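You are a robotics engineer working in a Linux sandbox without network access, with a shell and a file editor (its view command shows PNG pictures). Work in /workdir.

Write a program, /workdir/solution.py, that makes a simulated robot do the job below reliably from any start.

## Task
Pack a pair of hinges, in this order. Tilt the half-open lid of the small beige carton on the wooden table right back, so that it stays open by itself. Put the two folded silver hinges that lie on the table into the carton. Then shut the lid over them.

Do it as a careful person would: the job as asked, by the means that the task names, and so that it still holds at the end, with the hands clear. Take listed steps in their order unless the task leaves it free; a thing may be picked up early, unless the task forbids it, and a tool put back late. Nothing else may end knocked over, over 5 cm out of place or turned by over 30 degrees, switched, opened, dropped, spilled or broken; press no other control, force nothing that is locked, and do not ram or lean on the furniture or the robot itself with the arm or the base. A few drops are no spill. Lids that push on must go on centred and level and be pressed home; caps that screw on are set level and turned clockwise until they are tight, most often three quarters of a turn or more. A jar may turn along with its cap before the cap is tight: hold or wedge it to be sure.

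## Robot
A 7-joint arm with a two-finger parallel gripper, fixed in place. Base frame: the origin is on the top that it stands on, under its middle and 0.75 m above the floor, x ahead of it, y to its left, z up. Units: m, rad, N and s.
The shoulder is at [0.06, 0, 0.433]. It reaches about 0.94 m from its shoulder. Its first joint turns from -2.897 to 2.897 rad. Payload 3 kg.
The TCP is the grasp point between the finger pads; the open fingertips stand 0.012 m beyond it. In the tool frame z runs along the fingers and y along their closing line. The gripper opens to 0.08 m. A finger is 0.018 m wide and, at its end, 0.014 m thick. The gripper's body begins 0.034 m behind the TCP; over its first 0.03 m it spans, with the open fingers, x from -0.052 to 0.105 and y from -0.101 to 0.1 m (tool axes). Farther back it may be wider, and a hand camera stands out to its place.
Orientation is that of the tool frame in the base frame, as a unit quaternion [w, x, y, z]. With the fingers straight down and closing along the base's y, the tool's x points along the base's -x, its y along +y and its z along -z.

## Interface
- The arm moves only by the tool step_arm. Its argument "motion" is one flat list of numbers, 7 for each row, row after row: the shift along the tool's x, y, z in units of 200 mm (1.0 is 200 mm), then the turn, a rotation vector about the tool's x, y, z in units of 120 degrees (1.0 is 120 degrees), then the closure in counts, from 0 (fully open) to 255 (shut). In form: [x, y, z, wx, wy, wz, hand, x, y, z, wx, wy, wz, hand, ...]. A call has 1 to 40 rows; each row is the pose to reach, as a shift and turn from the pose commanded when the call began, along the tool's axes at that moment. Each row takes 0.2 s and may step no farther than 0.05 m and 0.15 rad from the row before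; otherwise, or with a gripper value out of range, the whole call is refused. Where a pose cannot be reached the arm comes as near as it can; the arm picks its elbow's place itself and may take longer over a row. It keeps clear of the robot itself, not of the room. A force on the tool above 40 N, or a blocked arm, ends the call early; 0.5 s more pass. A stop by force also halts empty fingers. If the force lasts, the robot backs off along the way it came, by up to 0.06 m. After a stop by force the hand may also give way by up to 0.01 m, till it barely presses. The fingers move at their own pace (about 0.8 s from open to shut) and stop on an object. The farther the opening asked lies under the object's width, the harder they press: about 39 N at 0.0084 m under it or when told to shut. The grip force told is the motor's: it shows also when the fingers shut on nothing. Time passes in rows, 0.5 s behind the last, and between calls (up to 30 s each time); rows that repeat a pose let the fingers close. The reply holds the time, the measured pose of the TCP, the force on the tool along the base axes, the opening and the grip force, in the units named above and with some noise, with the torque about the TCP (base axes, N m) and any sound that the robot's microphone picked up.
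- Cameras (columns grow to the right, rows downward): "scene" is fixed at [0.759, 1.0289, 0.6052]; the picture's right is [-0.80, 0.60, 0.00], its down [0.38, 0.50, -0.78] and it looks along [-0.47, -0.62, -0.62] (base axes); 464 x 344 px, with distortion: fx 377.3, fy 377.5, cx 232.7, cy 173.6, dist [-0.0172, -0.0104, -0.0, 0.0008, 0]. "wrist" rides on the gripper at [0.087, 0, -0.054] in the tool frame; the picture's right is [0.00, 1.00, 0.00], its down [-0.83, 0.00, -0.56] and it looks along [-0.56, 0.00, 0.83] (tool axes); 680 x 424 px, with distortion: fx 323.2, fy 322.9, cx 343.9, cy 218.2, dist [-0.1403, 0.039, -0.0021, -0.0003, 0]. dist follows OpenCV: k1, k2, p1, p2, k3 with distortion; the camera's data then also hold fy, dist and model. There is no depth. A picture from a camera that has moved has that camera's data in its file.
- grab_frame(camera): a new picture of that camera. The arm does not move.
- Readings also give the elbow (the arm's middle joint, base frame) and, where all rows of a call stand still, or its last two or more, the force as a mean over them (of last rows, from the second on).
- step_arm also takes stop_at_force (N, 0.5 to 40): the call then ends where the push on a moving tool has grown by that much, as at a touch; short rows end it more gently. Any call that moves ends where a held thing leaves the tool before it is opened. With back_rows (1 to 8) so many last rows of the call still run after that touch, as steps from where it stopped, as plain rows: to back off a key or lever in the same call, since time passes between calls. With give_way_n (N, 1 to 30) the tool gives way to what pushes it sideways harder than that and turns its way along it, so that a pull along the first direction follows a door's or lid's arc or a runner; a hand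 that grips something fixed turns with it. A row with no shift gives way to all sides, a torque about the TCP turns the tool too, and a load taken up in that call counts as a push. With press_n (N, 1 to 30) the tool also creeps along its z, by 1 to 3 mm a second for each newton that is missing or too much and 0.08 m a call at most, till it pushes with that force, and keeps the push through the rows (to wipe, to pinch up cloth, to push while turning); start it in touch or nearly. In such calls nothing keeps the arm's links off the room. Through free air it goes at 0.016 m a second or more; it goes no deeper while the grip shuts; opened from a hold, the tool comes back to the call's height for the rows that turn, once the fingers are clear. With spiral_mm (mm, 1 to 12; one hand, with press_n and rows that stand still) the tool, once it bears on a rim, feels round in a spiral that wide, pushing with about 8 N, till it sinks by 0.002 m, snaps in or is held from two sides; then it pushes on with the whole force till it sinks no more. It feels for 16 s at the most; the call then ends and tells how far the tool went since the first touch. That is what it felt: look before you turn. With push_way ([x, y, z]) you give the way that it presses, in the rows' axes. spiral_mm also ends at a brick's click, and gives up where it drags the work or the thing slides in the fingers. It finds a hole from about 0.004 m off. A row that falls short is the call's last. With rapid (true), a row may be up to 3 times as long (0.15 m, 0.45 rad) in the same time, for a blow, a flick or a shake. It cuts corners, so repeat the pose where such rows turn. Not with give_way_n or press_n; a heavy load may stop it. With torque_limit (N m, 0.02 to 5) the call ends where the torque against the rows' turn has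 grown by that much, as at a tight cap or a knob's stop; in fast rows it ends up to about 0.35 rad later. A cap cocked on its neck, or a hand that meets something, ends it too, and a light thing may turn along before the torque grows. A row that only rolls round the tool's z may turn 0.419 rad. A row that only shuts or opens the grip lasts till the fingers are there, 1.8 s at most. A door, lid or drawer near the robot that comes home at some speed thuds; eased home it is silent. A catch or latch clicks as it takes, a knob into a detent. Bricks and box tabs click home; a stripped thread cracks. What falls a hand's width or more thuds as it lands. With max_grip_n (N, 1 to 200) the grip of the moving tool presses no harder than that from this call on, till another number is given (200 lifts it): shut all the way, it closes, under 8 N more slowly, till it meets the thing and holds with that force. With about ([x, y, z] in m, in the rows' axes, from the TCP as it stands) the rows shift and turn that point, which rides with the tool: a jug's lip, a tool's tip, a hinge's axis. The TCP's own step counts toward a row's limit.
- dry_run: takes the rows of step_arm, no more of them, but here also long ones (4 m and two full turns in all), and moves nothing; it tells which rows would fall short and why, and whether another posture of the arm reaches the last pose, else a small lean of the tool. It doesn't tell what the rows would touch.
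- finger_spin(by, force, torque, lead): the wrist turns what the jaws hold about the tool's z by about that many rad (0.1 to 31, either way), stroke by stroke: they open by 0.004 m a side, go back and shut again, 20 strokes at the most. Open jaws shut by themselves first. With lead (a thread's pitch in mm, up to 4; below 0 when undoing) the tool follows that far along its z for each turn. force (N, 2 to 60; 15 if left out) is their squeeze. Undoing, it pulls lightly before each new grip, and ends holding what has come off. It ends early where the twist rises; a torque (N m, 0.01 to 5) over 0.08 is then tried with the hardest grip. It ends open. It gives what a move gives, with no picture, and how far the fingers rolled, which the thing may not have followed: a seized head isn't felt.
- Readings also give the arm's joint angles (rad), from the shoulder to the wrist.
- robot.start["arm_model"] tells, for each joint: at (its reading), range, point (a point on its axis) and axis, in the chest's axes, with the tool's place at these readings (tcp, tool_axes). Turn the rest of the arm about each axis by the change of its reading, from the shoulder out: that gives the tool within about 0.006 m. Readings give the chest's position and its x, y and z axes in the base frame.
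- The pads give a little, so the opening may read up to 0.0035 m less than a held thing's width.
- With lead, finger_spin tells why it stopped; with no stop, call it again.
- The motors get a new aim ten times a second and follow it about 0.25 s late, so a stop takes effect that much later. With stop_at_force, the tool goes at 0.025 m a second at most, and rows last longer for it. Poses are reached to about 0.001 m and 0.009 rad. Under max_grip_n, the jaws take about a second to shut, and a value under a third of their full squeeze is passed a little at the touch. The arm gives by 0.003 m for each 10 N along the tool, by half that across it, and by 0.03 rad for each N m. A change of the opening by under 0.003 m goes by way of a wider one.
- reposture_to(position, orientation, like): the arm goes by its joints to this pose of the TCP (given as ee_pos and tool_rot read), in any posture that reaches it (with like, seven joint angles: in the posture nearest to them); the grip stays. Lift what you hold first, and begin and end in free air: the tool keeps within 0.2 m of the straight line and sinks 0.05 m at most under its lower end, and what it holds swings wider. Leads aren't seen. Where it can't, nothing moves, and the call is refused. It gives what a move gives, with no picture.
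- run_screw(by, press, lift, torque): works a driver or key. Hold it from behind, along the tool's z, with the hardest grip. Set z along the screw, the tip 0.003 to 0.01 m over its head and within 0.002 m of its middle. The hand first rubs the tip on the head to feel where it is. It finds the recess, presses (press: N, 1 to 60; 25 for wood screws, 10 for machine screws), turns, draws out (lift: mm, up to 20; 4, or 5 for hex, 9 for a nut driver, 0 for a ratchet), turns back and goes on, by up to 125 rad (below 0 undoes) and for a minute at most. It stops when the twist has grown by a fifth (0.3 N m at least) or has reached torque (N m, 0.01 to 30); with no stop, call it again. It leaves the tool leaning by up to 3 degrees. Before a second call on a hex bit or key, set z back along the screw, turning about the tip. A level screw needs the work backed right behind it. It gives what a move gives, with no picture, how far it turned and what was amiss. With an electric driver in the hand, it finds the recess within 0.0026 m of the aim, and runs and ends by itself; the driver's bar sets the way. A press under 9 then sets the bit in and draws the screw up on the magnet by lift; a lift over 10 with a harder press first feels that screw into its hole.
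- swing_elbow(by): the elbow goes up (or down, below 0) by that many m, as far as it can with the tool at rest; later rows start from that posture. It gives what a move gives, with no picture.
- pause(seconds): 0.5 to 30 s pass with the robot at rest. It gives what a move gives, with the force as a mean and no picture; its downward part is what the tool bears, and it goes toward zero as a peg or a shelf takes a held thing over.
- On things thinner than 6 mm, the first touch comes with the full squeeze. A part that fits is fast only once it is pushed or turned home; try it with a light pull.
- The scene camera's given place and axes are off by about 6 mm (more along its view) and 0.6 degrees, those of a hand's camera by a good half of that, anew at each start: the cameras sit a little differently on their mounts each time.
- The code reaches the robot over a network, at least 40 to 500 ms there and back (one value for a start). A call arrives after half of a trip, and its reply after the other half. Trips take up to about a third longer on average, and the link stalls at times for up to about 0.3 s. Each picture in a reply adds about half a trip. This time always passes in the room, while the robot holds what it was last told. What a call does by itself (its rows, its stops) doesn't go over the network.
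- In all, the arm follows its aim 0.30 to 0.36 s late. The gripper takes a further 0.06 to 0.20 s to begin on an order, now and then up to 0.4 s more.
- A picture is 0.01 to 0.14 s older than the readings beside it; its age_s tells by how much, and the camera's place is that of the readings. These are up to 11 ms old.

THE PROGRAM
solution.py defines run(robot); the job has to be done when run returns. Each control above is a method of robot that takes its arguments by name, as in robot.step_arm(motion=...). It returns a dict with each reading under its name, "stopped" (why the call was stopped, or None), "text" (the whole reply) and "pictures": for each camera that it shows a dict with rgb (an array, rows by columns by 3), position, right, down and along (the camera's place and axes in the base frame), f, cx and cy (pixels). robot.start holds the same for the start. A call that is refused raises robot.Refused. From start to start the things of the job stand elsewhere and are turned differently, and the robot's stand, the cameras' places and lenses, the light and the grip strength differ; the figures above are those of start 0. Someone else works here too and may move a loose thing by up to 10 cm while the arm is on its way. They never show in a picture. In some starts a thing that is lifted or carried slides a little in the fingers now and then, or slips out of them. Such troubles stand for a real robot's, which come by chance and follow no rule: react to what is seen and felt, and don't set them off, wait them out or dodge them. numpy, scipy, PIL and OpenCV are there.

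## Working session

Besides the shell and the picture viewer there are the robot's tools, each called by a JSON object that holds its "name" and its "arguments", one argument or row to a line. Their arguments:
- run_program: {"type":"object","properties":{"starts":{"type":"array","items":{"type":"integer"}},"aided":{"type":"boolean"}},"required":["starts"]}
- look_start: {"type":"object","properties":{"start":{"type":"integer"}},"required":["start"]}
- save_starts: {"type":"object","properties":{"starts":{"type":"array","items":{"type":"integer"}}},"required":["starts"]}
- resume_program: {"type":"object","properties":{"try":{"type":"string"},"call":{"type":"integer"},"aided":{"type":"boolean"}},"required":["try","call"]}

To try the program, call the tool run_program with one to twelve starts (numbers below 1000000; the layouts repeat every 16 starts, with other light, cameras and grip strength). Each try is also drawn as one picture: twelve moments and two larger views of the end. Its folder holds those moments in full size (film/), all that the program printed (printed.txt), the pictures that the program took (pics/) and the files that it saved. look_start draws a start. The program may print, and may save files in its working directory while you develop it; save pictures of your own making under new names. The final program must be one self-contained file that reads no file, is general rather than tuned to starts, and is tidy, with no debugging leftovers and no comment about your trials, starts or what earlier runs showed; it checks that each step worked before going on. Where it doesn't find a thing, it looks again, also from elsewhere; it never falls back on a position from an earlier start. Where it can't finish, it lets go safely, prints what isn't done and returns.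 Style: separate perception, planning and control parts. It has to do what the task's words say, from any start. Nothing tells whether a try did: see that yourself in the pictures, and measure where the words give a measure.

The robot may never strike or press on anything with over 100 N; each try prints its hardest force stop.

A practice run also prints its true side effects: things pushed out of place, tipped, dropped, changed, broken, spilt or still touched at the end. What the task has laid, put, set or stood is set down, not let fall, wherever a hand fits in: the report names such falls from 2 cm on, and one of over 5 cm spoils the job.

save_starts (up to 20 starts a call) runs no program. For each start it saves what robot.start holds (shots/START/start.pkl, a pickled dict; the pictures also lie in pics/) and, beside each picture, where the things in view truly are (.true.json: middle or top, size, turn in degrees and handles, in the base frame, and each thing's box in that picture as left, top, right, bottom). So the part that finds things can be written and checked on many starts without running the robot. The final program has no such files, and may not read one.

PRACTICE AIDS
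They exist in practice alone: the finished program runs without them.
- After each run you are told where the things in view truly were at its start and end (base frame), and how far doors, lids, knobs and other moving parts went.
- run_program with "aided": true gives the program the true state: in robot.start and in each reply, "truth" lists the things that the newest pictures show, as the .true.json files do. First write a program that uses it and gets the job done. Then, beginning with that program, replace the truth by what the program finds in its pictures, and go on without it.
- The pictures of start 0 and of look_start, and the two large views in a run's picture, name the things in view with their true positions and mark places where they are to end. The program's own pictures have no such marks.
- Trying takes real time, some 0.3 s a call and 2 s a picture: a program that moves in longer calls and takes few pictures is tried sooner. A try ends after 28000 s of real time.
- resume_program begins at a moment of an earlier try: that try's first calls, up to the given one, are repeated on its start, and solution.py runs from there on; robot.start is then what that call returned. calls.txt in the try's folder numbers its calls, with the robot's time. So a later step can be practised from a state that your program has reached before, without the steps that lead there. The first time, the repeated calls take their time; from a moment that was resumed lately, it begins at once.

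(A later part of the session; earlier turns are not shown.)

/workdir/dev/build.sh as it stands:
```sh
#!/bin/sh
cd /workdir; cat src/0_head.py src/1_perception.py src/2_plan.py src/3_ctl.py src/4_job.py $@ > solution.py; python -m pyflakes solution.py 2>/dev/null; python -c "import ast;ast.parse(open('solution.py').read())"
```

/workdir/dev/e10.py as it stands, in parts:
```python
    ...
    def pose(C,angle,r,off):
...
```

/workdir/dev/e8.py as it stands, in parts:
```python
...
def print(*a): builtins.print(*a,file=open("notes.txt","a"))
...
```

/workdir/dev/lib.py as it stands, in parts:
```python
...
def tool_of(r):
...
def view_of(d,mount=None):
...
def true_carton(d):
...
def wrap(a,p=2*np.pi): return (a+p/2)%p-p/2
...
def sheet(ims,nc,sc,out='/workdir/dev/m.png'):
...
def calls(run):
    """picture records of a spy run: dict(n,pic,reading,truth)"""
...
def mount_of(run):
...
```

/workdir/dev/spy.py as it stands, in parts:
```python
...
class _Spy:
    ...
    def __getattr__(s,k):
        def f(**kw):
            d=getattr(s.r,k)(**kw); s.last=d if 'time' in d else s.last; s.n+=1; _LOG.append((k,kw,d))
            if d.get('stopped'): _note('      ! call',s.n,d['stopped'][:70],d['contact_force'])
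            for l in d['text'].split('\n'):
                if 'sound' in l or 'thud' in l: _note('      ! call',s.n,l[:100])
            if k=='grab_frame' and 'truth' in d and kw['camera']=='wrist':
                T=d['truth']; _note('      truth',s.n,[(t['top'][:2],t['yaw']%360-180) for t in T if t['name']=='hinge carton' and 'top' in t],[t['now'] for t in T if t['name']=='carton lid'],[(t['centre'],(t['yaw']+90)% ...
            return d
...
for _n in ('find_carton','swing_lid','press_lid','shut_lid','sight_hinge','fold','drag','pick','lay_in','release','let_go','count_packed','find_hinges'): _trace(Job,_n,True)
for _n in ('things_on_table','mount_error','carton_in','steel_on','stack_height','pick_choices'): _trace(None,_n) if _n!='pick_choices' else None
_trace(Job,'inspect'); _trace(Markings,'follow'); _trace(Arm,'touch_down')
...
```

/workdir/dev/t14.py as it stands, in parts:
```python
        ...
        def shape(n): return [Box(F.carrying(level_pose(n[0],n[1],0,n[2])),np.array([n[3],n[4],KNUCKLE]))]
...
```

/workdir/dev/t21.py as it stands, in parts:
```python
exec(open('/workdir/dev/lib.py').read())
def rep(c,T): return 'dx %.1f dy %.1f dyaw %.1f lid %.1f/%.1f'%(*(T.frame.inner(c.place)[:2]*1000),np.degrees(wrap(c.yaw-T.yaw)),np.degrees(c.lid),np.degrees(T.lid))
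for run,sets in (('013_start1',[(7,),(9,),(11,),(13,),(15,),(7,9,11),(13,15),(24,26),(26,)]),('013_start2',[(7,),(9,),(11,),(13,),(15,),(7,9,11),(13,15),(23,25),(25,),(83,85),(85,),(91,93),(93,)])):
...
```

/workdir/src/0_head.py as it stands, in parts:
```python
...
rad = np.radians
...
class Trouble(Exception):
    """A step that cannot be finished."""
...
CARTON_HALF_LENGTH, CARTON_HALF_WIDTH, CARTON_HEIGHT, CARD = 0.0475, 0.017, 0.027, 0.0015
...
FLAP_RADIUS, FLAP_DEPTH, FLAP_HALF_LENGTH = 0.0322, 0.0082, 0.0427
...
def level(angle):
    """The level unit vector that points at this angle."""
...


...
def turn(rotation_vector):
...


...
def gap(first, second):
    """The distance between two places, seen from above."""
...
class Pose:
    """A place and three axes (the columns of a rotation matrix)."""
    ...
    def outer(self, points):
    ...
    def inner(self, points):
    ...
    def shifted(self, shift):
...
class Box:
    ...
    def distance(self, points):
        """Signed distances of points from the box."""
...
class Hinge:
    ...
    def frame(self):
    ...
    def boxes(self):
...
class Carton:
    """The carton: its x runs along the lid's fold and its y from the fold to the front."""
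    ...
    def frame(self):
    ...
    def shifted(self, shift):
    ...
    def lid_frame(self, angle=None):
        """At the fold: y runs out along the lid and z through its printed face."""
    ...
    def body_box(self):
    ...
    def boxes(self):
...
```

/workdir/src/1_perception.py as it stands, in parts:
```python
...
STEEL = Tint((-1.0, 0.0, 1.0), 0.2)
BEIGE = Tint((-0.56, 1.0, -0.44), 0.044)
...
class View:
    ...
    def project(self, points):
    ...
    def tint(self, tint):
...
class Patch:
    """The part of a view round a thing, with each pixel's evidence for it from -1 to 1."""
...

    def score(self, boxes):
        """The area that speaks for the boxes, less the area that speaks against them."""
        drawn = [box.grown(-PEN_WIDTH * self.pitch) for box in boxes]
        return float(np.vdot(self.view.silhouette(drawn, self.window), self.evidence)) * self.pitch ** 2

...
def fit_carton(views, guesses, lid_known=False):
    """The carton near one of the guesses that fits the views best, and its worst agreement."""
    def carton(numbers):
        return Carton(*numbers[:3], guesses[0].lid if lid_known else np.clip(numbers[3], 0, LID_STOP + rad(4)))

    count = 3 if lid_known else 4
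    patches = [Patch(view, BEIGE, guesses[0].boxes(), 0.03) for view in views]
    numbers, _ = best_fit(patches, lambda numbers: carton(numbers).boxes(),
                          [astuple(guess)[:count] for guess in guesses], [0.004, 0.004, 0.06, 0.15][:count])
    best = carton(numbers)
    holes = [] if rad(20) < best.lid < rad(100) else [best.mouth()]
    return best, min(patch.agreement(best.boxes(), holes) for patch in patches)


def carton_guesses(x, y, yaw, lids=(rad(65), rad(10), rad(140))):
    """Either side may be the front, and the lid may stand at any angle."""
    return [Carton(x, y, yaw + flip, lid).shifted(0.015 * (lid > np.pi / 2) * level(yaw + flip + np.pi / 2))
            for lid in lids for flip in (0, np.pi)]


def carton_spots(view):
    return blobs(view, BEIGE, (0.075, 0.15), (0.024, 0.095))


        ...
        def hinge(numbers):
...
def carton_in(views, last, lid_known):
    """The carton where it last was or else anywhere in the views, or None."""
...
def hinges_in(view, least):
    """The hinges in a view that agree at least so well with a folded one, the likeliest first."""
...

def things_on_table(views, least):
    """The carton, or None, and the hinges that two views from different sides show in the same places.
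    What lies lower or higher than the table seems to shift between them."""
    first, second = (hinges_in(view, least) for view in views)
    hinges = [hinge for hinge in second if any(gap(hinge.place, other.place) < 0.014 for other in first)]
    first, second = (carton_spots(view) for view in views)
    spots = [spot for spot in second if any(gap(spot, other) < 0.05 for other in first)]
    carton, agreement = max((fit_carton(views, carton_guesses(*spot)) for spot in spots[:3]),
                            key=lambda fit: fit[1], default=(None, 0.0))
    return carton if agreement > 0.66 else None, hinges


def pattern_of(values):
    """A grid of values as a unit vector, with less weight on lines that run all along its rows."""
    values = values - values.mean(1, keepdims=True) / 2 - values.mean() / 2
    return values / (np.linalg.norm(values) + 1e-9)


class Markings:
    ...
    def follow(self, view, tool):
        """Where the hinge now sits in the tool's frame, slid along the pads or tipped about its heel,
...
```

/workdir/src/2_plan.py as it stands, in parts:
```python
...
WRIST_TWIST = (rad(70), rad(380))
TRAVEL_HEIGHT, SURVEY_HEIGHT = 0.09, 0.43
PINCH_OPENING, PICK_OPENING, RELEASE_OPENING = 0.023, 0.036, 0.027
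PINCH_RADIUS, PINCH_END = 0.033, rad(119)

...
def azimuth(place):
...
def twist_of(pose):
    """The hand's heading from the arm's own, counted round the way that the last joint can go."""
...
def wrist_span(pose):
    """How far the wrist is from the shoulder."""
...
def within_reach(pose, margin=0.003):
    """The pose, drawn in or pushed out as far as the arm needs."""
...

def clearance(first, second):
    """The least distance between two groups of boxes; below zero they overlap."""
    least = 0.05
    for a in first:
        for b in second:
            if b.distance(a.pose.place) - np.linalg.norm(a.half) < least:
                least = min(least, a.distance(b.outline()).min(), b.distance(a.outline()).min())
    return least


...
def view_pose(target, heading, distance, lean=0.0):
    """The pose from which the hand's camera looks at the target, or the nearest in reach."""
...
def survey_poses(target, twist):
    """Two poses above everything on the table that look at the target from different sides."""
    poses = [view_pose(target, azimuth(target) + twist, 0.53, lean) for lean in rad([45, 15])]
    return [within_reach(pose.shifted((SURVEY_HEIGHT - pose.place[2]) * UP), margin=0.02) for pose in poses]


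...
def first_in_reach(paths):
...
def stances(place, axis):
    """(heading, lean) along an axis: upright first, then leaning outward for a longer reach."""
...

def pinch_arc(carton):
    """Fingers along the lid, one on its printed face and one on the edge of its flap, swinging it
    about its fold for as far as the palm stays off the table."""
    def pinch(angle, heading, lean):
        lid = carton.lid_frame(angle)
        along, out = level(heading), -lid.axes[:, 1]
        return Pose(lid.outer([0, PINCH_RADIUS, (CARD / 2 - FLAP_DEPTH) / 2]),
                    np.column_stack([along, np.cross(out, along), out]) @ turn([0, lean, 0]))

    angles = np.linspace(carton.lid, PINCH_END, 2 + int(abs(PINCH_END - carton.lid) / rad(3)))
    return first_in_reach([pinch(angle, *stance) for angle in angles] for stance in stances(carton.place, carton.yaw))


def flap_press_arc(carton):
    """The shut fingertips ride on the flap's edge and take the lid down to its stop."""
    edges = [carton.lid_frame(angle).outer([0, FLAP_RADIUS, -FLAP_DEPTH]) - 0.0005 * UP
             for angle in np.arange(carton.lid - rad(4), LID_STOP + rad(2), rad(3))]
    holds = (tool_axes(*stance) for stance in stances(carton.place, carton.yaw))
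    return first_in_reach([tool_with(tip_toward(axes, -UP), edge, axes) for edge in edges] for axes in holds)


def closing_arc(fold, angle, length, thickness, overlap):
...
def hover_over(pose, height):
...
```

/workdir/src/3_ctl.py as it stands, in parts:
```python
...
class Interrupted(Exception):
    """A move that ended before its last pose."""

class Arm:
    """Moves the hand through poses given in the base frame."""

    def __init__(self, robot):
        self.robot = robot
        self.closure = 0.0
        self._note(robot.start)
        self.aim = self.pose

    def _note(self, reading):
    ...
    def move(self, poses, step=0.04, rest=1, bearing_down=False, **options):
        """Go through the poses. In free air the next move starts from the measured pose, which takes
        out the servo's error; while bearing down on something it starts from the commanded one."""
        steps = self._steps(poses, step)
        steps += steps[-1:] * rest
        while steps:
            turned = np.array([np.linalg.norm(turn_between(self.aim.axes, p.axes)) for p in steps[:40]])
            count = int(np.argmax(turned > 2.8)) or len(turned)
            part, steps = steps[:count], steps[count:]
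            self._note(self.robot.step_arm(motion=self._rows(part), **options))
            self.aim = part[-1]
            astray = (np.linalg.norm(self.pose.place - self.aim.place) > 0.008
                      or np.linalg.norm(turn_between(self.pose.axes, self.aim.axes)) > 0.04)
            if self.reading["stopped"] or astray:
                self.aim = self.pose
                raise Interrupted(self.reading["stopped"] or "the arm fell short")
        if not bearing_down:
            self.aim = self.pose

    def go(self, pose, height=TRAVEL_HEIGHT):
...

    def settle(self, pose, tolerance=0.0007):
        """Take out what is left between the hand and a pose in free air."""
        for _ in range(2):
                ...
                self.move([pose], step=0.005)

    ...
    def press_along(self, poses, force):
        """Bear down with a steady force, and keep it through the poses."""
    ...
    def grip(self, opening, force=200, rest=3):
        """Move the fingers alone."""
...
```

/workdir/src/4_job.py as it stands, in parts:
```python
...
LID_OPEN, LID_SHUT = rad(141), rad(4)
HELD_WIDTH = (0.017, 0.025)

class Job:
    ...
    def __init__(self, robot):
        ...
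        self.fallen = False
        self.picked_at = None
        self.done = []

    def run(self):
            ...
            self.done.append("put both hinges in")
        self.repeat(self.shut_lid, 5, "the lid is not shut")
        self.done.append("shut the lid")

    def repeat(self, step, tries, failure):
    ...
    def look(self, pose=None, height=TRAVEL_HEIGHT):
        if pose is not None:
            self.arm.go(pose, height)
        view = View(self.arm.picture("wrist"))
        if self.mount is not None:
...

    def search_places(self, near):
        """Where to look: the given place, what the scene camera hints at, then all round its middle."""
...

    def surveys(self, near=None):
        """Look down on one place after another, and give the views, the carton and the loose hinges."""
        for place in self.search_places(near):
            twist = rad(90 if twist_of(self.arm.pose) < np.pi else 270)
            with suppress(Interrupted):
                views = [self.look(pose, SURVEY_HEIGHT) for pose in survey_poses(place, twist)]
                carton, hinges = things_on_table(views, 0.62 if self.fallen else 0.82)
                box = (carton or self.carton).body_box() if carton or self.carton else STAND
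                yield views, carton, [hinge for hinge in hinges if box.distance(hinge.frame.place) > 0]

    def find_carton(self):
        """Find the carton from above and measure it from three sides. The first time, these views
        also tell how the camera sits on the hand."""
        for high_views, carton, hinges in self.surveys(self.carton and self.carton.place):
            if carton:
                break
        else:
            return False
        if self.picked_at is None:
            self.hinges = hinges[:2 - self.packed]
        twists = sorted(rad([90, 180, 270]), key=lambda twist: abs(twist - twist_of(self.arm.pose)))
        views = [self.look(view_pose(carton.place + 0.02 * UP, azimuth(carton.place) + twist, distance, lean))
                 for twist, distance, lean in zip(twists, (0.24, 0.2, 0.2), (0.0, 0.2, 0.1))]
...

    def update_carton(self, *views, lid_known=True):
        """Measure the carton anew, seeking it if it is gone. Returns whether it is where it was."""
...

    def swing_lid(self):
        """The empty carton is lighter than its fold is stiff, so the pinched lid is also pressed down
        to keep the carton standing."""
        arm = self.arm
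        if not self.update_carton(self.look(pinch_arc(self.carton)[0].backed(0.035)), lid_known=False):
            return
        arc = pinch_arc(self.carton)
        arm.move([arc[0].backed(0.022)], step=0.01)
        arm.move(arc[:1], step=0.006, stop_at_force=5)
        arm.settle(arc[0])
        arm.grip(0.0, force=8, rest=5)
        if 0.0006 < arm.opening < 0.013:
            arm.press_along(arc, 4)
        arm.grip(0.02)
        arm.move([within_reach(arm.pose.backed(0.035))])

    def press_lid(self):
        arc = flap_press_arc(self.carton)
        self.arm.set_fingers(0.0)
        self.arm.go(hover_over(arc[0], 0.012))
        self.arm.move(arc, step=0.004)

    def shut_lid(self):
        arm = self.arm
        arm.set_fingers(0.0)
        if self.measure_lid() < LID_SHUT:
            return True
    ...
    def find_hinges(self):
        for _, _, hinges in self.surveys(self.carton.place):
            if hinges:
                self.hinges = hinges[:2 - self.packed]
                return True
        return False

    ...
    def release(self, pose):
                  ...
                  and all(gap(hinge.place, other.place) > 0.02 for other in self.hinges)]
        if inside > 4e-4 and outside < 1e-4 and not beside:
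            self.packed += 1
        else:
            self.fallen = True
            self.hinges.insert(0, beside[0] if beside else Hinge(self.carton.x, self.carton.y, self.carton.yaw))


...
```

```bash
cd /workdir && python - <<'E'
exec(open('/workdir/dev/lib.py').read())
L,P=calls('014_start12'); m=mount_of('014_start12')
g=np.stack(np.meshgrid(np.arange(0.2,0.7,0.005),np.arange(-0.9,-0.3,0.005),np.arange(0.25,0.65,0.005),indexing='ij'),-1).reshape(-1,3)
yes=np.zeros(len(g)); seen=np.zeros(len(g)); ims=[]
for n,d in P.items():
    if d['cam']!='wrist' or n<30: continue
    v=view_of(d,m); blue=cv2.dilate((v.tint(STEEL)>0.3).astype(np.uint8),np.ones((7,7),np.uint8))
    if blue.sum()<600: continue
    if len(ims)<6: ims.append(d['pic']['rgb']); print(n,v.eye.place)
    p=np.round(v.project(g)).astype(int); ok=(v.eye.inner(g)[:,2]>0.03)&(p[:,0]>=0)&(p[:,1]>=0)&(p[:,0]<blue.shape[1])&(p[:,1]<blue.shape[0]); p=p[ok]
    s=v.seen[p[:,1],p[:,0]]; seen[ok]+=s; yes[ok]+=s&(blue[p[:,1],p[:,0]]>0)
k=(yes>=5)&(yes>=0.7*seen); H=g[k]; print(len(H)); 
for y in np.arange(-0.8,-0.3,0.04):
    s=np.abs(H[:,1]-y)<0.02
    if s.any(): print(round(y,2),H[s].min(0),H[s].max(0))
sheet(ims,3,0.6)
E
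```

```text
36 [ 0.35 -0.38  0.53]
67 [ 0.42 -0.44  0.5 ]
74 [ 0.36 -0.39  0.53]
92 [ 0.35 -0.38  0.53]
120 [ 0.42 -0.43  0.51]
163
-0.48 [ 0.4  -0.49  0.37] [ 0.4  -0.46  0.4 ]
-0.44 [ 0.4  -0.46  0.36] [ 0.4  -0.42  0.4 ]
-0.4 [ 0.4  -0.42  0.35] [ 0.41 -0.39  0.4 ]
```

View /workdir/dev/m.png

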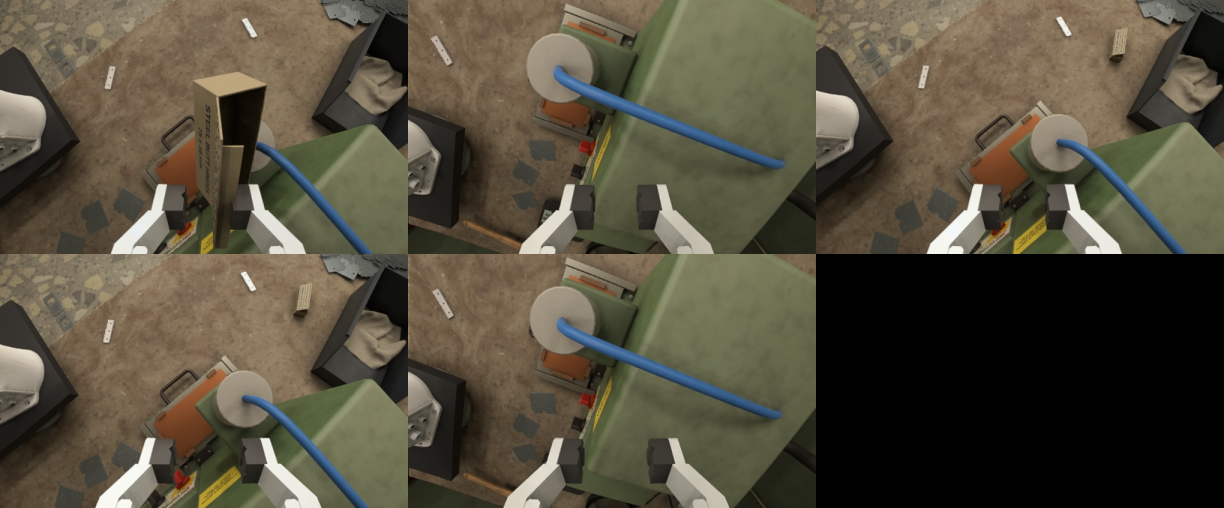

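```bash
cd /workdir && python - <<'E'
exec(open('/workdir/dev/lib.py').read())
for r in ('014_start1','014_start10'):
  L,P=calls(r)
  for n,(k,kw,d) in enumerate(L):
    if 'joint angles' in d and abs(d['joint angles'][4])>1.2: T=tool_of(d); print(r,n,np.round(d['joint angles'],2),np.round(T.place,2),np.round(T.axes[:,2],2),'tw %.0f span %.2f'%(np.degrees(twist_of(T)),wrist_span(T)))
E
grep -v "truth\|  carton_in" runs/014_start1/notes.txt | tr '\n' ';' | cut -c1-1500
```

```text
014_start1 57 [ 0.18  0.48  0.51  2.65 -1.64  0.23 -1.01] [0.25 0.29 0.1 ] [ 0.07  0.04 -1.  ] tw 311 span 0.27
014_start1 58 [ 0.2   0.65  0.51  2.56 -2.14  0.35 -1.04] [0.25 0.28 0.06] [ 0.14  0.1  -0.98] tw 339 span 0.28
014_start1 60 [ 0.2   0.73  0.5   2.52 -2.2   0.39 -1.  ] [0.25 0.28 0.04] [ 0.14  0.1  -0.98] tw 339 span 0.30
014_start1 61 [ 0.2   0.8   0.48  2.48 -2.24  0.42 -0.99] [0.25 0.28 0.02] [ 0.14  0.1  -0.98] tw 339 span 0.31
014_start1 62 [ 0.2   0.8   0.48  2.49 -2.24  0.41 -0.99] [0.25 0.28 0.02] [ 0.13  0.1  -0.99] tw 339 span 0.31
014_start1 63 [ 0.2   0.83  0.48  2.48 -2.26  0.43 -0.98] [0.25 0.28 0.01] [ 0.14  0.1  -0.98] tw 339 span 0.32
014_start1 64 [ 0.2   0.83  0.48  2.48 -2.26  0.43 -0.98] [0.25 0.28 0.01] [ 0.14  0.1  -0.98] tw 339 span 0.32
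014_start1 66 [ 0.2   0.75  0.49  2.51 -2.22  0.39 -1.  ] [0.25 0.28 0.03] [ 0.14  0.1  -0.98] tw 339 span 0.30
014_start1 76 [ 0.26  0.57  0.3   2.36 -1.87  0.09 -1.56] [0.38 0.32 0.11] [ 0.19  0.19 -0.96] tw 359 span 0.34
014_start10 37 [ 0.24  0.69  0.68  2.36 -1.35  0.44 -1.27] [0.28 0.41 0.1 ] [ 0.09  0.06 -0.99] tw 310 span 0.39
014_start10 38 [ 0.33  0.78  0.58  2.3  -1.65  0.42 -1.36] [0.27 0.41 0.06] [ 0.14  0.1  -0.99] tw 330 span 0.39
014_start10 40 [ 0.36  0.86  0.55  2.25 -1.72  0.42 -1.32] [0.27 0.41 0.04] [ 0.14  0.1  -0.99] tw 331 span 0.40
014_start10 41 [ 0.38  0.9   0.53  2.21 -1.76  0.44 -1.3 ] [0.27 0.41 0.02] [ 0.15  0.09 -0.98] tw 331 span 0.41
014_start10 42 [ 0.37  0.9   0.53  2.21 -1.77  0.43 -1.29] [0.27 0.41 0.02] [ 0.14  0.1  -0.99] tw 330 span 0.41
014_start10 43 [ 0.38  0.92  0.52  2.2  -1.78  0.44 -1.28] [0.28 0.41 0.01] [ 0.15  0.09 -0.98] tw 331 span 0.42
014_start10 44 [ 0.38  0.92  0.52  2.2  -1.78  0.44 -1.28] [0.28 0.41 0.01] [ 0.15  0.09 -0.98] tw 331 span 0.42
014_start10 46 [ 0.35  0.87  0.55  2.24 -1.74  0.44 -1.32] [0.27 0.41 0.03] [ 0.15  0.09 -0.98] tw 331 span 0.41
014_start10 54 [-0.02  0.63  0.56  2.4  -1.85  0.23 -1.68] [0.37 0.31 0.11] [ 0.18  0.18 -0.97] tw 360 span 0.34
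014_start10 58 [ 0.22  0.64  0.55  2.54 -1.49  0.49 -0.06] [0.26 0.29 0.06] [ 0.09 -0.14 -0.99] tw 252 span 0.32
014_start10 60 [ 0.26  0.72  0.5   2.5  -1.6   0.5   0.03] [0.26 0.29 0.04] [ 0.11 -0.14 -0.98] tw 252 span 0.33
014_start10 61 [ 0.27  0.78  0.48  2.47 -1.66  0.5   0.07] [0.26 0.29 0.02] [ 0.11 -0.14 -0.98] tw 252 span 0.34
014_start10 62 [ 0.27  0.78  0.48  2.46 -1.64  0.51  0.05] [0.26 0.29 0.02] [ 0.11 -0.14 -0.98] tw 253 span 0.34
014_start10 63 [ 0.28  0.8   0.47  2.45 -1.67  0.51  0.09] [0.26 0.29 0.01] [ 0.11 -0.14 -0.98] tw 252 span 0.34
014_start10 64 [ 0.28  0.8   0.47  2.45 -1.67  0.51  0.09] [0.26 0.29 0.01] [ 0.1  -0.14 -0.98] tw 252 span 0.35
014_start10 66 [ 0.26  0.74  0.49  2.49 -1.62  0.5   0.05] [0.26 0.29 0.03] [ 0.11 -0.14 -0.98] tw 252 span 0.33
014_start10 67 [ 0.03  0.64  0.52  2.33 -1.84  0.2   1.44] [0.4  0.33 0.11] [ 0.21  0.22 -0.95] tw 181 span 0.36
014_start10 69 [ 0.02  0.74  0.54  2.28 -1.99  0.25  1.57] [0.4  0.34 0.08] [ 0.22  0.22 -0.95] tw 180 span 0.37
014_start10 70 [ 0.01  0.74  0.55  2.28 -2.03  0.26  1.6 ] [0.4  0.33 0.08] [ 0.23  0.22 -0.95] tw 180 span 0.37
014_start10 71 [ 0.01  0.85  0.55  2.22 -2.13  0.3   1.64] [0.4  0.34 0.05] [ 0.22  0.23 -0.95] tw 181 span 0.39
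014_start10 73 [ 0.02  0.85  0.54  2.22 -2.1   0.3   1.62] [0.4  0.34 0.05] [ 0.22  0.22 -0.95] tw 181 span 0.39
014_start10 74 [ 0.01  0.72  0.54  2.28 -1.97  0.24  1.54] [0.4  0.34 0.09] [ 0.22  0.23 -0.95] tw 181 span 0.37
014_start10 81 [-0.38  0.78  0.85  2.36 -1.24  0.59 -0.88] [0.43 0.28 0.11] [-0. -0. -1.] tw 279 span 0.39
014_start10 83 [-0.27  0.92  0.71  2.26 -1.4   0.56 -0.78] [0.43 0.28 0.05] [-0. -0. -1.] tw 279 span 0.41
014_start10 84 [-0.28  0.92  0.71  2.26 -1.41  0.55 -0.78] [0.43 0.27 0.05] [-0. -0. -1.] tw 279 span 0.41
014_start10 85 [-0.28  0.91  0.71  2.27 -1.4   0.55 -0.78] [0.43 0.28 0.05] [-0. -0. -1.] tw 279 span 0.41
014_start10 86 [-0.16  0.95  0.72  2.26 -1.48  0.56 -0.6 ] [0.38 0.32 0.04] [ 0.  0. -1.] tw 270 span 0.41
014_start10 87 [-0.16  0.95  0.72  2.26 -1.48  0.56 -0.59] [0.38 0.32 0.04] [ 0.  0. -1.] tw 270 span 0.41
find_carton  (call 0, t=0);    things_on_table [C(0.3850,0.3166,44.7,lid 58.8) [H(0.5571,0.4883,156.2) H(0.2656,0.3001,34.8)]];    mount_error [ 0.5  1.8  2.2 -2.   2.4 -5.1 -2.6];swing_lid  (call 15, t=42);press_lid  (call 27, t=72);sight_hinge  (call 33, t=89);pick  (call 35, t=96);    touch_down 0.00112;lay_in  (call 43, t=112);    follow [P(0.0296,-0.0006,0.0173 p10) 0.909];    touch_down 0.000238;    follow [P(0.0295,-0.0006,0.0174 p9) 0.612];release  (call 50, t=130);    steel_on [0.00146 0];sight_hinge  (call 54, t=139);pick  (call 56, t=142);    touch_down 0.000319;lay_in  (call 65, t=161);    follow [P(0.0275,0.0013,0.0173 p12) 0.886];    touch_down -0.000901;    follow [P(0.0270,0.0015,0.0167 p10) 0.883];release  (call 73, t=178);    steel_on [0.00162 0];shut_lid  (call 77, t=186);      ! call 87 stopped in row 3: the force on the tool changed by as much as was aske [0.3, -0.2, 0.7];    touch_down 0.00255;shut_lid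  (call 87, t=218);let_go  (call 91, t=226);
```

```bash
cd /workdir && python - <<'E'
def edit(p,pairs):
    s=open(p).read()
    for a,b in pairs:
        if isinstance(a,tuple): i=s.index(a[0]); j=s.index(a[1],i); s=s[:i]+b+s[j:]
        else: assert a in s,a; s=s.replace(a,b)
    open(p,'w').write(s)
open('dev/ed.py','w').write('''def edit(p,pairs):
    p='/workdir/'+p; s=open(p).read()
    for a,b in pairs:
        if isinstance(a,tuple): i=s.index(a[0]); j=s.index(a[1],i); s=s[:i]+b+s[j:]
        else: assert a in s,a; s=s.replace(a,b)
    open(p,'w').write(s)
''')
edit('src/1_perception.py',[
('''    def score(self, boxes):''','''    def ignoring(self, other):
        """Leave out the pixels that speak for another thing."""
        self.seen = self.seen & (cv2.blur(other.evidence, (3, 3)) < 0.5)
        self.evidence *= self.seen
        return self

    def score(self, boxes):'''),
('''    patches = [Patch(view, BEIGE, guesses[0].boxes(), 0.03) for view in views]
''','''    around = guesses[0].boxes()
    patches = [Patch(view, BEIGE, around, 0.035).ignoring(Patch(view, STEEL, around, 0.035)) for view in views]
'''),
(('def carton_guesses','def carton_spots'),'''def carton_guesses(x, y, yaw, lids=(rad(65), rad(10), rad(140))):
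    """Either side of a spot may be the front, and of an open carton the spot may be the lid alone."""
    return [Carton(x, y, yaw + flip, lid).shifted(shift * level(yaw + flip + np.pi / 2))
            for lid in lids for shift in ((0.015, 0.032) if lid > np.pi / 2 else (0.0,)) for flip in (0, np.pi)]


'''),
(('def things_on_table','def pattern_of'),'''def hinges_on_table(views, least):
    """The hinges that two views from different sides show in the same places. What lies lower or
    higher than the table seems to shift between them."""
    first, second = (hinges_in(view, least) for view in views)
    return [hinge for hinge in second if any(gap(hinge.place, other.place) < 0.014 for other in first)]


def carton_on_table(views):
    """The carton that two views from different sides show in the same place, or None."""
    first, second = (carton_spots(view) for view in views)
    spots = [spot for spot in second if any(gap(spot, other) < 0.05 for other in first)]
    carton, agreement = max((fit_carton(views, carton_guesses(*spot)) for spot in spots[:3]),
                            key=lambda fit: fit[1], default=(None, 0.0))
    return carton if agreement > 0.66 else None


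'''),
])
edit('src/2_plan.py',[
('SURVEY_HEIGHT = 0.09, 0.43','SURVEY_HEIGHT = 0.09, 0.46'),
('PINCH_OPENING, PICK_OPENING, RELEASE_OPENING = 0.023,','PINCH_OPENING, PICK_OPENING, RELEASE_OPENING = 0.019,'),
('PINCH_RADIUS, PINCH_END = 0.033,','PINCH_RADIUS, PINCH_END = 0.023,'),
('view_pose(target, azimuth(target) + twist, 0.53, lean)','view_pose(target, azimuth(target) + twist, 0.56, lean)'),
(('def pinch_arc','def flap_press_arc'),'''def pinch_arc(carton):
    """Fingers along the lid, with their pads on both its faces below the flap, swinging it about its
    fold for as far as the palm stays off the table."""
    def pinch(angle, heading, lean):
        lid = carton.lid_frame(angle)
        along, out = level(heading), -lid.axes[:, 1]
        return Pose(lid.outer([0, PINCH_RADIUS, 0]),
                    np.column_stack([along, np.cross(out, along), out]) @ turn([0, lean, 0]))

    angles = np.linspace(carton.lid, PINCH_END, 2 + int(abs(PINCH_END - carton.lid) / rad(3)))
    return first_in_reach([pinch(angle, *stance) for angle in angles] for stance in stances(carton.place, carton.yaw))


def past_flap(pinch, carton, distance):
    """A pose this far out along the lid from a pinch, with the lid and its flap midway between the fingers."""
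    inward = pinch.axes[:, 1] * np.sign(pinch.axes[:, 1] @ carton.frame.axes[:, 1])
    out = np.cross(inward, carton.frame.axes[:, 0])
    return within_reach(pinch.shifted((FLAP_DEPTH - CARD / 2) / 2 * inward + distance * out * np.sign(out[2])), margin=0.0)


'''),
('''def clearance(first''','''def easy_joints(pose):
    """Joint angles near which the arm holds this pose with its elbow up."""
    return [azimuth(pose.place), 0.4, 0.0, 2.3, 0.0, 0.6, np.pi - twist_of(pose)]


def clearance(first'''),
])
edit('src/3_ctl.py',[
('''class Arm:''','''class FellShort(Interrupted):
    """A move whose poses the joints could not follow."""


class Arm:'''),
('''                raise Interrupted(self.reading["stopped"] or "the arm fell short")''','''                raise Interrupted(self.reading["stopped"]) if self.reading["stopped"] else FellShort("the arm fell short")'''),
('''    def settle(''','''    def unwind(self):
        """The first and third joints can wind up against each other: set them straight, high over the table."""
        if abs(self.reading["joint angles"][2]) > 1.2:
            self.move([hover_over(self.pose, max(0.0, 0.18 - self.pose.place[2]))])
            with suppress(self.robot.Refused):
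                self._note(self.robot.reposture_to(position=list(self.reading["ee_pos"]), like=easy_joints(self.pose),
                                                   orientation=list(self.reading["tool_rot"])))
                self.aim = self.pose

    def settle('''),
])
edit('src/4_job.py',[
('''        self.repeat(self.shut_lid, 5,''','''        elif not self.packed:
            raise Trouble("no hinge was found")
        self.repeat(self.shut_lid, 5,'''),
('''            self.arm.go(pose, height)
        view''','''            with suppress(FellShort):
                self.arm.unwind()
                self.arm.go(pose, height)
        view'''),
(('    def surveys(','        twists = sorted'),'''    def surveys(self, near=None):
        """Pairs of views that look down on one place after another."""
        for place in self.search_places(near):
            twist = rad(90 if twist_of(self.arm.pose) < np.pi else 270)
            with suppress(Interrupted):
                yield [self.look(pose, SURVEY_HEIGHT) for pose in survey_poses(place, twist)]

    def loose_hinges(self, views, carton):
        hinges = hinges_on_table(views, 0.62 if self.fallen else 0.82)
        return [hinge for hinge in hinges if carton.body_box().distance(hinge.frame.place) > 0][:2 - self.packed]

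    def find_carton(self):
        """Find the carton from above and measure it from three sides. The first time, these views
        also tell how the camera sits on the hand."""
        for high_views in self.surveys(self.carton and self.carton.place):
            if carton := carton_on_table(high_views):
                break
        else:
            return False
        if self.picked_at is None:
            self.hinges = self.loose_hinges(high_views, carton)
'''),
(('    def swing_lid(','    def press_lid('),'''    def swing_lid(self):
        """The empty carton is lighter than its fold is stiff, so the pinched lid is also pressed down
        to keep the carton standing."""
        arm = self.arm
        if not self.update_carton(self.look(past_flap(pinch_arc(self.carton)[0], self.carton, 0.043)), lid_known=False):
            return
        arc = pinch_arc(self.carton)
        try:
            arm.move([past_flap(arc[0], self.carton, 0.027)], step=0.01)
            arm.settle(past_flap(arc[0], self.carton, 0.027))
            arm.move([past_flap(arc[0], self.carton, 0.003), arc[0]], step=0.005, stop_at_force=5)
            arm.settle(arc[0])
            arm.grip(0.0, force=15, rest=5)
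            if LID_WIDTH[0] < arm.opening < LID_WIDTH[1]:
                arm.press_along(arc, 4)
        finally:
            self.leave_lid()

    def leave_lid(self):
        """Open as wide as the front wall allows, so that the flap can't catch behind a pad."""
        arm = self.arm
        upright = arm.pose.axes[:, 2] @ self.carton.frame.axes[:, 1] > -0.1
        arm.grip(0.044 if upright else PINCH_OPENING)
        arm.move([past_flap(arm.pose, self.carton, distance) for distance in (0.002, 0.045)], step=0.01)

'''),
('''        for _, _, hinges in self.surveys(self.carton.place):
            if hinges:
                self.hinges = hinges[:2 - self.packed]
                return True
''','''        for views in self.surveys(self.carton.place):
            self.carton = carton_in(views, self.carton, lid_known=True) or self.carton
            self.hinges = self.loose_hinges(views, self.carton)
            if self.hinges:
                return True
'''),
('HELD_WIDTH = (0.017, 0.025)','LID_WIDTH, HELD_WIDTH = (0.0002, 0.003), (0.017, 0.025)'),
('''        self.picked_at = None
        self.arm.move([hover_over(pose, 0.04)], step=0.015)''','''        self.picked_at, self.packed = None, self.packed + 1
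        self.arm.move([hover_over(pose, 0.04)], step=0.015)'''),
('''        if inside > 4e-4 and outside < 1e-4 and not beside:
            self.packed += 1
        else:
            self.fallen = True
''','''        if inside < 4e-4 or outside > 1e-4 or beside:
            self.fallen, self.packed = True, self.packed - 1
'''),
])
edit('dev/spy.py',[("'things_on_table',","'hinges_on_table','carton_on_table',"),("            if d.get('stopped')","            if k=='reposture_to' or 'out of reach' in d['text']: _note('      ! call',s.n,k,d['joint angles'],[l[:150] for l in d['text'].split('\\n') if 'out of reach' in l])\n            if d.get('stopped')")])
E
dev/build.sh dev/spy.py
cat > dev/t23.py <<'E'
exec(open('/workdir/dev/lib.py').read())
def rep(c,T): return 'None' if c is None else 'dx %.1f dy %.1f dyaw %.1f lid %.1f/%.1f'%(*(T.frame.inner(c.place)[:2]*1000),np.degrees(wrap(c.yaw-T.yaw)),np.degrees(c.lid),np.degrees(T.lid))
L,P=calls('014_start6'); m=mount_of('014_start6')
for ns in ((55,57),(80,82),(86,88),(98,100)):
    vs=[view_of(P[n],m) for n in ns]; T=true_carton(P[ns[0]]); t=time.time()
    print(ns,rep(carton_on_table(vs),T),'|',rep(carton_in(vs,T,True),T),'|',rep(carton_in(vs,T.shifted([0.06,0.03]),True),T),fit_carton(vs,[T],True)[1],time.time()-t)
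for n in (35,46,49,53,59,69,73):
    vs=[view_of(P[n],m)]; T=true_carton(P[n]); c,a=fit_carton(vs,[T],True); print(n,rep(c,T),'%.2f'%a,'|',rep(carton_in(vs,T.shifted([0.04,-0.05]),True),T))
E
python dev/t23.py; python dev/t21.py | tail -13
```

```text
(55, 57) dx -1.7 dy 1.1 dyaw 1.0 lid 154.0/150.0 | dx -1.8 dy 0.3 dyaw 1.5 lid 150.0/150.0 | dx -1.3 dy -0.2 dyaw 2.4 lid 150.0/150.0 0.8947368421052632 2.190592050552368
(80, 82) dx -1.4 dy 1.0 dyaw -0.2 lid 154.0/150.0 | dx -1.4 dy 0.6 dyaw -0.4 lid 150.0/150.0 | dx -0.8 dy -0.5 dyaw 1.9 lid 150.0/150.0 0.892485549132948 2.24680495262146
(86, 88) dx -1.4 dy 1.1 dyaw -0.2 lid 153.8/150.0 | dx -1.5 dy 0.9 dyaw -0.2 lid 150.0/150.0 | dx -1.1 dy -0.2 dyaw 1.1 lid 150.0/150.0 0.9238249594813615 1.909740924835205
(98, 100) dx -1.7 dy 0.9 dyaw 0.9 lid 152.7/150.0 | dx -1.7 dy 0.5 dyaw 1.2 lid 150.0/150.0 | dx -1.2 dy 0.3 dyaw 1.7 lid 150.0/150.0 0.8982630272952854 3.0566372871398926
35 dx 0.5 dy 0.3 dyaw 1.6 lid 150.0/150.0 0.94 | dx 0.4 dy -0.0 dyaw 1.5 lid 150.0/150.0
46 dx 0.1 dy 0.3 dyaw 0.6 lid 150.0/150.0 0.98 | dx 0.1 dy 0.4 dyaw 0.4 lid 150.0/150.0
49 dx 0.4 dy 0.1 dyaw 0.9 lid 150.0/150.0 0.97 | dx 0.2 dy -0.4 dyaw 1.0 lid 150.0/150.0
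53 dx -0.3 dy 0.3 dyaw 0.4 lid 150.0/150.0 0.97 | dx -0.3 dy 0.1 dyaw 0.4 lid 150.0/150.0
59 dx -1.1 dy 0.3 dyaw 0.5 lid 150.0/150.0 0.93 | dx -1.5 dy 0.2 dyaw 1.0 lid 150.0/150.0
69 dx 0.1 dy 0.4 dyaw 0.5 lid 150.0/150.0 0.97 | dx 0.1 dy 0.4 dyaw 0.3 lid 150.0/150.0
73 dx 0.4 dy 0.2 dyaw 1.1 lid 150.0/150.0 0.97 | dx 0.5 dy 0.2 dyaw 1.0 lid 150.0/150.0
013_start2 (7,) dx -1.2 dy 0.4 dyaw 0.5 lid 66.7/65.0 0.95 [  2. 134. 215.]
013_start2 (9,) dx -0.4 dy -0.5 dyaw 0.4 lid 64.3/65.0 0.95 [-81.  -3. 205.]
013_start2 (11,) dx -0.6 dy -0.4 dyaw 0.0 lid 63.9/65.0 0.96 [  -1. -103.  194.]
013_start2 (13,) dx -0.3 dy -0.2 dyaw 0.2 lid 64.1/65.0 0.95 [ -61. -102.  186.]
013_start2 (15,) dx -0.9 dy -0.4 dyaw -0.1 lid 65.0/65.0 0.90 [-92.  43. 128.]
013_start2 (7, 9, 11) dx -0.7 dy -0.3 dyaw 0.3 lid 65.6/65.0 0.95 [  2. 134. 215.]
013_start2 (13, 15) dx -0.7 dy -0.3 dyaw 0.1 lid 65.1/65.0 0.90 [ -61. -102.  186.]
013_start2 (23, 25) dx -0.9 dy -1.4 dyaw 0.2 lid 100.3/100.1 0.87 [ -62. -111.  186.]
013_start2 (25,) dx -1.0 dy -1.4 dyaw 0.3 lid 100.4/100.1 0.86 [-92. -33. 143.]
013_start2 (83, 85) dx -1.1 dy -0.7 dyaw 0.9 lid 151.2/150.0 0.87 [ -62. -104.  185.]
013_start2 (85,) dx -1.1 dy -0.7 dyaw 0.8 lid 150.9/150.0 0.87 [   1. -156.  160.]
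013_start2 (91, 93) dx -0.1 dy -0.6 dyaw 0.4 lid 0.0/-0.0 0.84 [ -60. -105.  185.]
013_start2 (93,) dx -0.2 dy -0.5 dyaw 0.5 lid 0.0/-0.0 0.89 [   1. -144.  175.]
```

{"name": "run_program", "arguments": {
  "starts": [6,12,9,5],
  "aided": true
}}

```text
start 6: the program ran to its end; ended at 259 s after 103 calls; force stops 0; side effects: none; picture: runs/018_start6/film.png
truly, at the start (base frame, m): carton lid middle [0.395, 0.312, 0.045], turned to 65.0 degrees (shut 0.0, open 150.0); butt hinge middle [0.542, 0.662, 0.003], turned 131.0 degrees; hinge carton top [0.389, 0.318, 0.001], turned -135.0 degrees; butt hinge middle [0.336, 0.259, 0.003], turned 52.0 degrees; hinge leaf middle [0.335, 0.258, 0.005], turned to 180.0 degrees (shut 180.0, open 0.0); hinge carton middle [0.389, 0.318, 0.014], turned -135.0 degrees
truly, at the end (base frame, m): carton lid middle [0.385, 0.323, 0.027], turned to -0.0 degrees (shut 0.0, open 150.0); hinge carton top [0.386, 0.322, 0.001], turned -134.0 degrees; hinge carton middle [0.386, 0.322, 0.014], turned -134.0 degrees; twin electrodes middle [0.525, -0.03, 0.135], slid to -0.0 (shut 0.0, open 0.031); welding shuttle middle [0.472, -0.033, 0.028], slid to 0.0 (shut 0.0, open 0.105)
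truly, parts that move: carton lid turns from 0 (shut) to 150 (open) degrees: 65 at the start, -0 to 150 on the way, -0 at the end; hinge leaf turns from 180 (shut) to 0 (open) degrees: 180 at the start, 179.5 to 180 on the way, 179.5 at the end; hinge leaf turns from 180 (shut) to 0 (open) degrees: 180 at the start, 180 to 180 on the way, 180 at the end; hinge leaf turns from 180 (shut) to 0 (open) degrees: 180 at the start, 180 to 180 on the way, 180 at the end; twin electrodes slides from 0 (shut) to 31 (open) mm: -0 at the start, -0 to -0 on the way, -0 at the end; welding shuttle slides from 0 (shut) to 105 (open) mm: 0 at the start, 0 to 0 on the way, 0 at the end; hinge leaf turns from 180 (shut) to 0 (open) degrees: 175.5 at the start, 175.5 to 175.5 on the way, 175.5 at the end; hinge leaf turns from 180 (shut) to 0 (open) degrees: 173.7 at the start, 173.7 to 173.7 on the way, 173.7 at the end
Both hinges are in the carton and its lid is shut.

start 12: the program ran to its end; ended at 262 s after 108 calls; force stops 1, the hardest at 40 N; side effects: none; picture: runs/018_start12/film.png
truly, at the start (base frame, m): carton lid middle [0.55, -0.059, 0.045], turned to 65.0 degrees (shut 0.0, open 150.0); butt hinge middle [0.742, -0.14, 0.003], turned 163.0 degrees; hinge carton top [0.55, -0.05, 0.001], turned 180.0 degrees; butt hinge middle [0.3, 0.01, 0.003], turned 134.0 degrees; twin electrodes middle [0.4, -0.393, 0.135], slid to -0.0 (shut 0.0, open 0.031); bench welder main switch middle [0.233, -0.444, 0.106], turned to 0.0 degrees (shut 0.0, open 90.0); bench welder heat dial middle [0.165, -0.444, 0.106], turned to 0.0 degrees (shut -50.0, open 50.0); welding shuttle middle [0.36, -0.357, 0.028], slid to 0.0 (shut 0.0, open 0.105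); bench welder counter reset button middle [0.097, -0.446, 0.107], slid to -0.0 (shut 0.0, open 0.003); steel flap blank middle [0.125, -0.325, 0.001], turned -159.0 degrees; steel flap blank middle [0.026, -0.292, 0.001], turned 167.0 degrees; hinge leaf middle [0.301, 0.009, 0.005], turned to 180.0 degrees (shut 180.0, open 0.0); hinge carton middle [0.55, -0.05, 0.014], turned 180.0 degrees; steel flap blank middle [-0.08, -0.312, 0.001], turned -142.0 degrees
truly, at the end (base frame, m): carton lid middle [0.55, -0.043, 0.027], turned to -0.0 degrees (shut 0.0, open 150.0); hinge carton top [0.55, -0.045, 0.001], turned 179.0 degrees; hinge carton middle [0.55, -0.045, 0.014], turned 179.0 degrees; welding shuttle middle [0.36, -0.357, 0.028], slid to 0.0 (shut 0.0, open 0.105)
truly, parts that move: carton lid turns from 0 (shut) to 150 (open) degrees: 65 at the start, -0 to 148.1 on the way, -0 at the end; twin electrodes slides from 0 (shut) to 31 (open) mm: -0 at the start, -0 to -0 on the way, -0 at the end; bench welder main switch turns from 0 (shut) to 90 (open) degrees: 0 at the start, 0 to 0 on the way, 0 at the end; bench welder heat dial turns from -50 (shut) to 50 (open) degrees: 0 at the start, 0 to 0 on the way, 0 at the end; welding shuttle slides from 0 (shut) to 105 (open) mm: 0 at the start, 0 to 0 on the way, 0 at the end; bench welder counter reset button slides from 0 (shut) to 3 (open) mm: -0 at the start, -0 to -0 on the way, -0 at the end; hinge leaf turns from 180 (shut) to 0 (open) degrees: 180 at the start, 180 to 180 on the way, 180 at the end; hinge leaf turns from 180 (shut) to 0 (open) degrees: 180 at the start, 179.5 to 180 on the way, 179.5 at the end
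Trying again: stopped in row 1: the force on the tool passed its limit at 40 N (the readings are from after the stop); the commanded pose is now the measured one
Both hinges are in the carton and its lid is shut.

start 9: the program ran to its end; ended at 340 s after 154 calls; force stops 0; side effects: none; picture: runs/018_start9/film.png
truly, at the start (base frame, m): carton lid middle [0.572, 0.489, 0.045], turned to 65.0 degrees (shut 0.0, open 150.0); butt hinge middle [0.65, 0.57, 0.003], turned 72.0 degrees; hinge carton top [0.566, 0.495, 0.001], turned -135.0 degrees; butt hinge middle [0.224, 0.311, 0.003], turned 56.0 degrees; twin electrodes middle [0.702, 0.147, 0.135], slid to -0.0 (shut 0.0, open 0.031); bench welder main switch middle [0.62, -0.007, 0.106], turned to 0.0 degrees (shut 0.0, open 90.0); welding shuttle middle [0.649, 0.143, 0.028], slid to 0.0 (shut 0.0, open 0.105); bench welder heat dial middle [0.572, -0.056, 0.106], turned to 0.0 degrees (shut -50.0, open 50.0); bench welder weld button middle [0.615, -0.106, 0.211], slid to -0.0 (shut 0.0, open 0.005); bench welder counter reset button middle [0.525, -0.105, 0.107], slid to -0.0 (shut 0.0, open 0.003); steel flap blank middle [0.46, 0.0, 0.001], turned -114.0 degrees; hinge carton middle [0.566, 0.495, 0.014], turned -135.0 degrees; hinge leaf middle [0.223, 0.309, 0.005], turned to 180.0 degrees (shut 180.0, open 0.0); steel flap blank middle [0.366, -0.047, 0.001], turned -148.0 degrees
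truly, at the end (base frame, m): carton lid middle [0.56, 0.503, 0.028], turned to 1.9 degrees (shut 0.0, open 150.0); hinge carton top [0.561, 0.501, 0.001], turned -137.0 degrees; hinge carton middle [0.561, 0.501, 0.014], turned -137.0 degrees; twin electrodes middle [0.702, 0.147, 0.135], slid to -0.0 (shut 0.0, open 0.031); welding shuttle middle [0.649, 0.143, 0.028], slid to 0.0 (shut 0.0, open 0.105)
truly, parts that move: carton lid turns from 0 (shut) to 150 (open) degrees: 65 at the start, 1.9 to 150 on the way, 1.9 at the end; twin electrodes slides from 0 (shut) to 31 (open) mm: -0 at the start, -0 to -0 on the way, -0 at the end; bench welder main switch turns from 0 (shut) to 90 (open) degrees: 0 at the start, 0 to 0 on the way, 0 at the end; welding shuttle slides from 0 (shut) to 105 (open) mm: 0 at the start, 0 to 0 on the way, 0 at the end; bench welder heat dial turns from -50 (shut) to 50 (open) degrees: 0 at the start, 0 to 0 on the way, 0 at the end; bench welder weld button slides from 0 (shut) to 5 (open) mm: -0 at the start, -0 to -0 on the way, -0 at the end; bench welder counter reset button slides from 0 (shut) to 3 (open) mm: -0 at the start, -0 to -0 on the way, -0 at the end; hinge leaf turns from 180 (shut) to 0 (open) degrees: 180 at the start, 133 to 180 on the way, 133 at the end
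Trying again: stopped in row 14: the held thing left the tool; the commanded pose is now the measured one
Not done: put both hinges in.

start 5: the program ran to its end; ended at 259 s after 106 calls; force stops 0; side effects: none; picture: runs/018_start5/film.png
truly, at the start (base frame, m): carton lid middle [0.431, 0.347, 0.045], turned to 65.0 degrees (shut 0.0, open 150.0); butt hinge middle [0.476, 0.49, 0.003], turned -125.0 degrees; hinge carton top [0.424, 0.354, 0.001], turned -135.0 degrees; butt hinge middle [0.488, 0.308, 0.003], turned -37.0 degrees; twin electrodes middle [0.561, 0.005, 0.135], slid to -0.0 (shut 0.0, open 0.031); bench welder main switch middle [0.479, -0.149, 0.106], turned to 0.0 degrees (shut 0.0, open 90.0); bench welder weld button middle [0.474, -0.247, 0.211], slid to -0.0 (shut 0.0, open 0.005); bench welder heat dial middle [0.43, -0.197, 0.106], turned to 0.0 degrees (shut -50.0, open 50.0); welding shuttle middle [0.507, 0.002, 0.028], slid to 0.0 (shut 0.0, open 0.105); bench welder counter reset button middle [0.384, -0.247, 0.107], slid to -0.0 (shut 0.0, open 0.003); steel flap blank middle [0.318, -0.141, 0.001], turned -114.0 degrees; steel flap blank middle [0.225, -0.188, 0.001], turned -148.0 degrees; hinge leaf middle [0.486, 0.309, 0.005], turned to 180.0 degrees (shut 180.0, open 0.0)
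truly, at the end (base frame, m): carton lid middle [0.419, 0.358, 0.027], turned to -0.0 degrees (shut 0.0, open 150.0); hinge carton top [0.421, 0.356, 0.001], turned -135.0 degrees; hinge carton middle [0.421, 0.356, 0.014], turned -135.0 degrees; twin electrodes middle [0.561, 0.005, 0.135], slid to -0.0 (shut 0.0, open 0.031); welding shuttle middle [0.507, 0.002, 0.028], slid to 0.0 (shut 0.0, open 0.105)
truly, parts that move: carton lid turns from 0 (shut) to 150 (open) degrees: 65 at the start, -0 to 150 on the way, -0 at the end; twin electrodes slides from 0 (shut) to 31 (open) mm: -0 at the start, -0 to -0 on the way, -0 at the end; bench welder main switch turns from 0 (shut) to 90 (open) degrees: 0 at the start, 0 to 0 on the way, 0 at the end; bench welder weld button slides from 0 (shut) to 5 (open) mm: -0 at the start, -0 to -0 on the way, -0 at the end; bench welder heat dial turns from -50 (shut) to 50 (open) degrees: 0 at the start, 0 to 0 on the way, 0 at the end; welding shuttle slides from 0 (shut) to 105 (open) mm: 0 at the start, 0 to 0 on the way, 0 at the end; bench welder counter reset button slides from 0 (shut) to 3 (open) mm: -0 at the start, -0 to -0 on the way, -0 at the end; hinge leaf turns from 180 (shut) to 0 (open) degrees: 180 at the start, 180 to 180 on the way, 180 at the end
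Both hinges are in the carton and its lid is shut.
```

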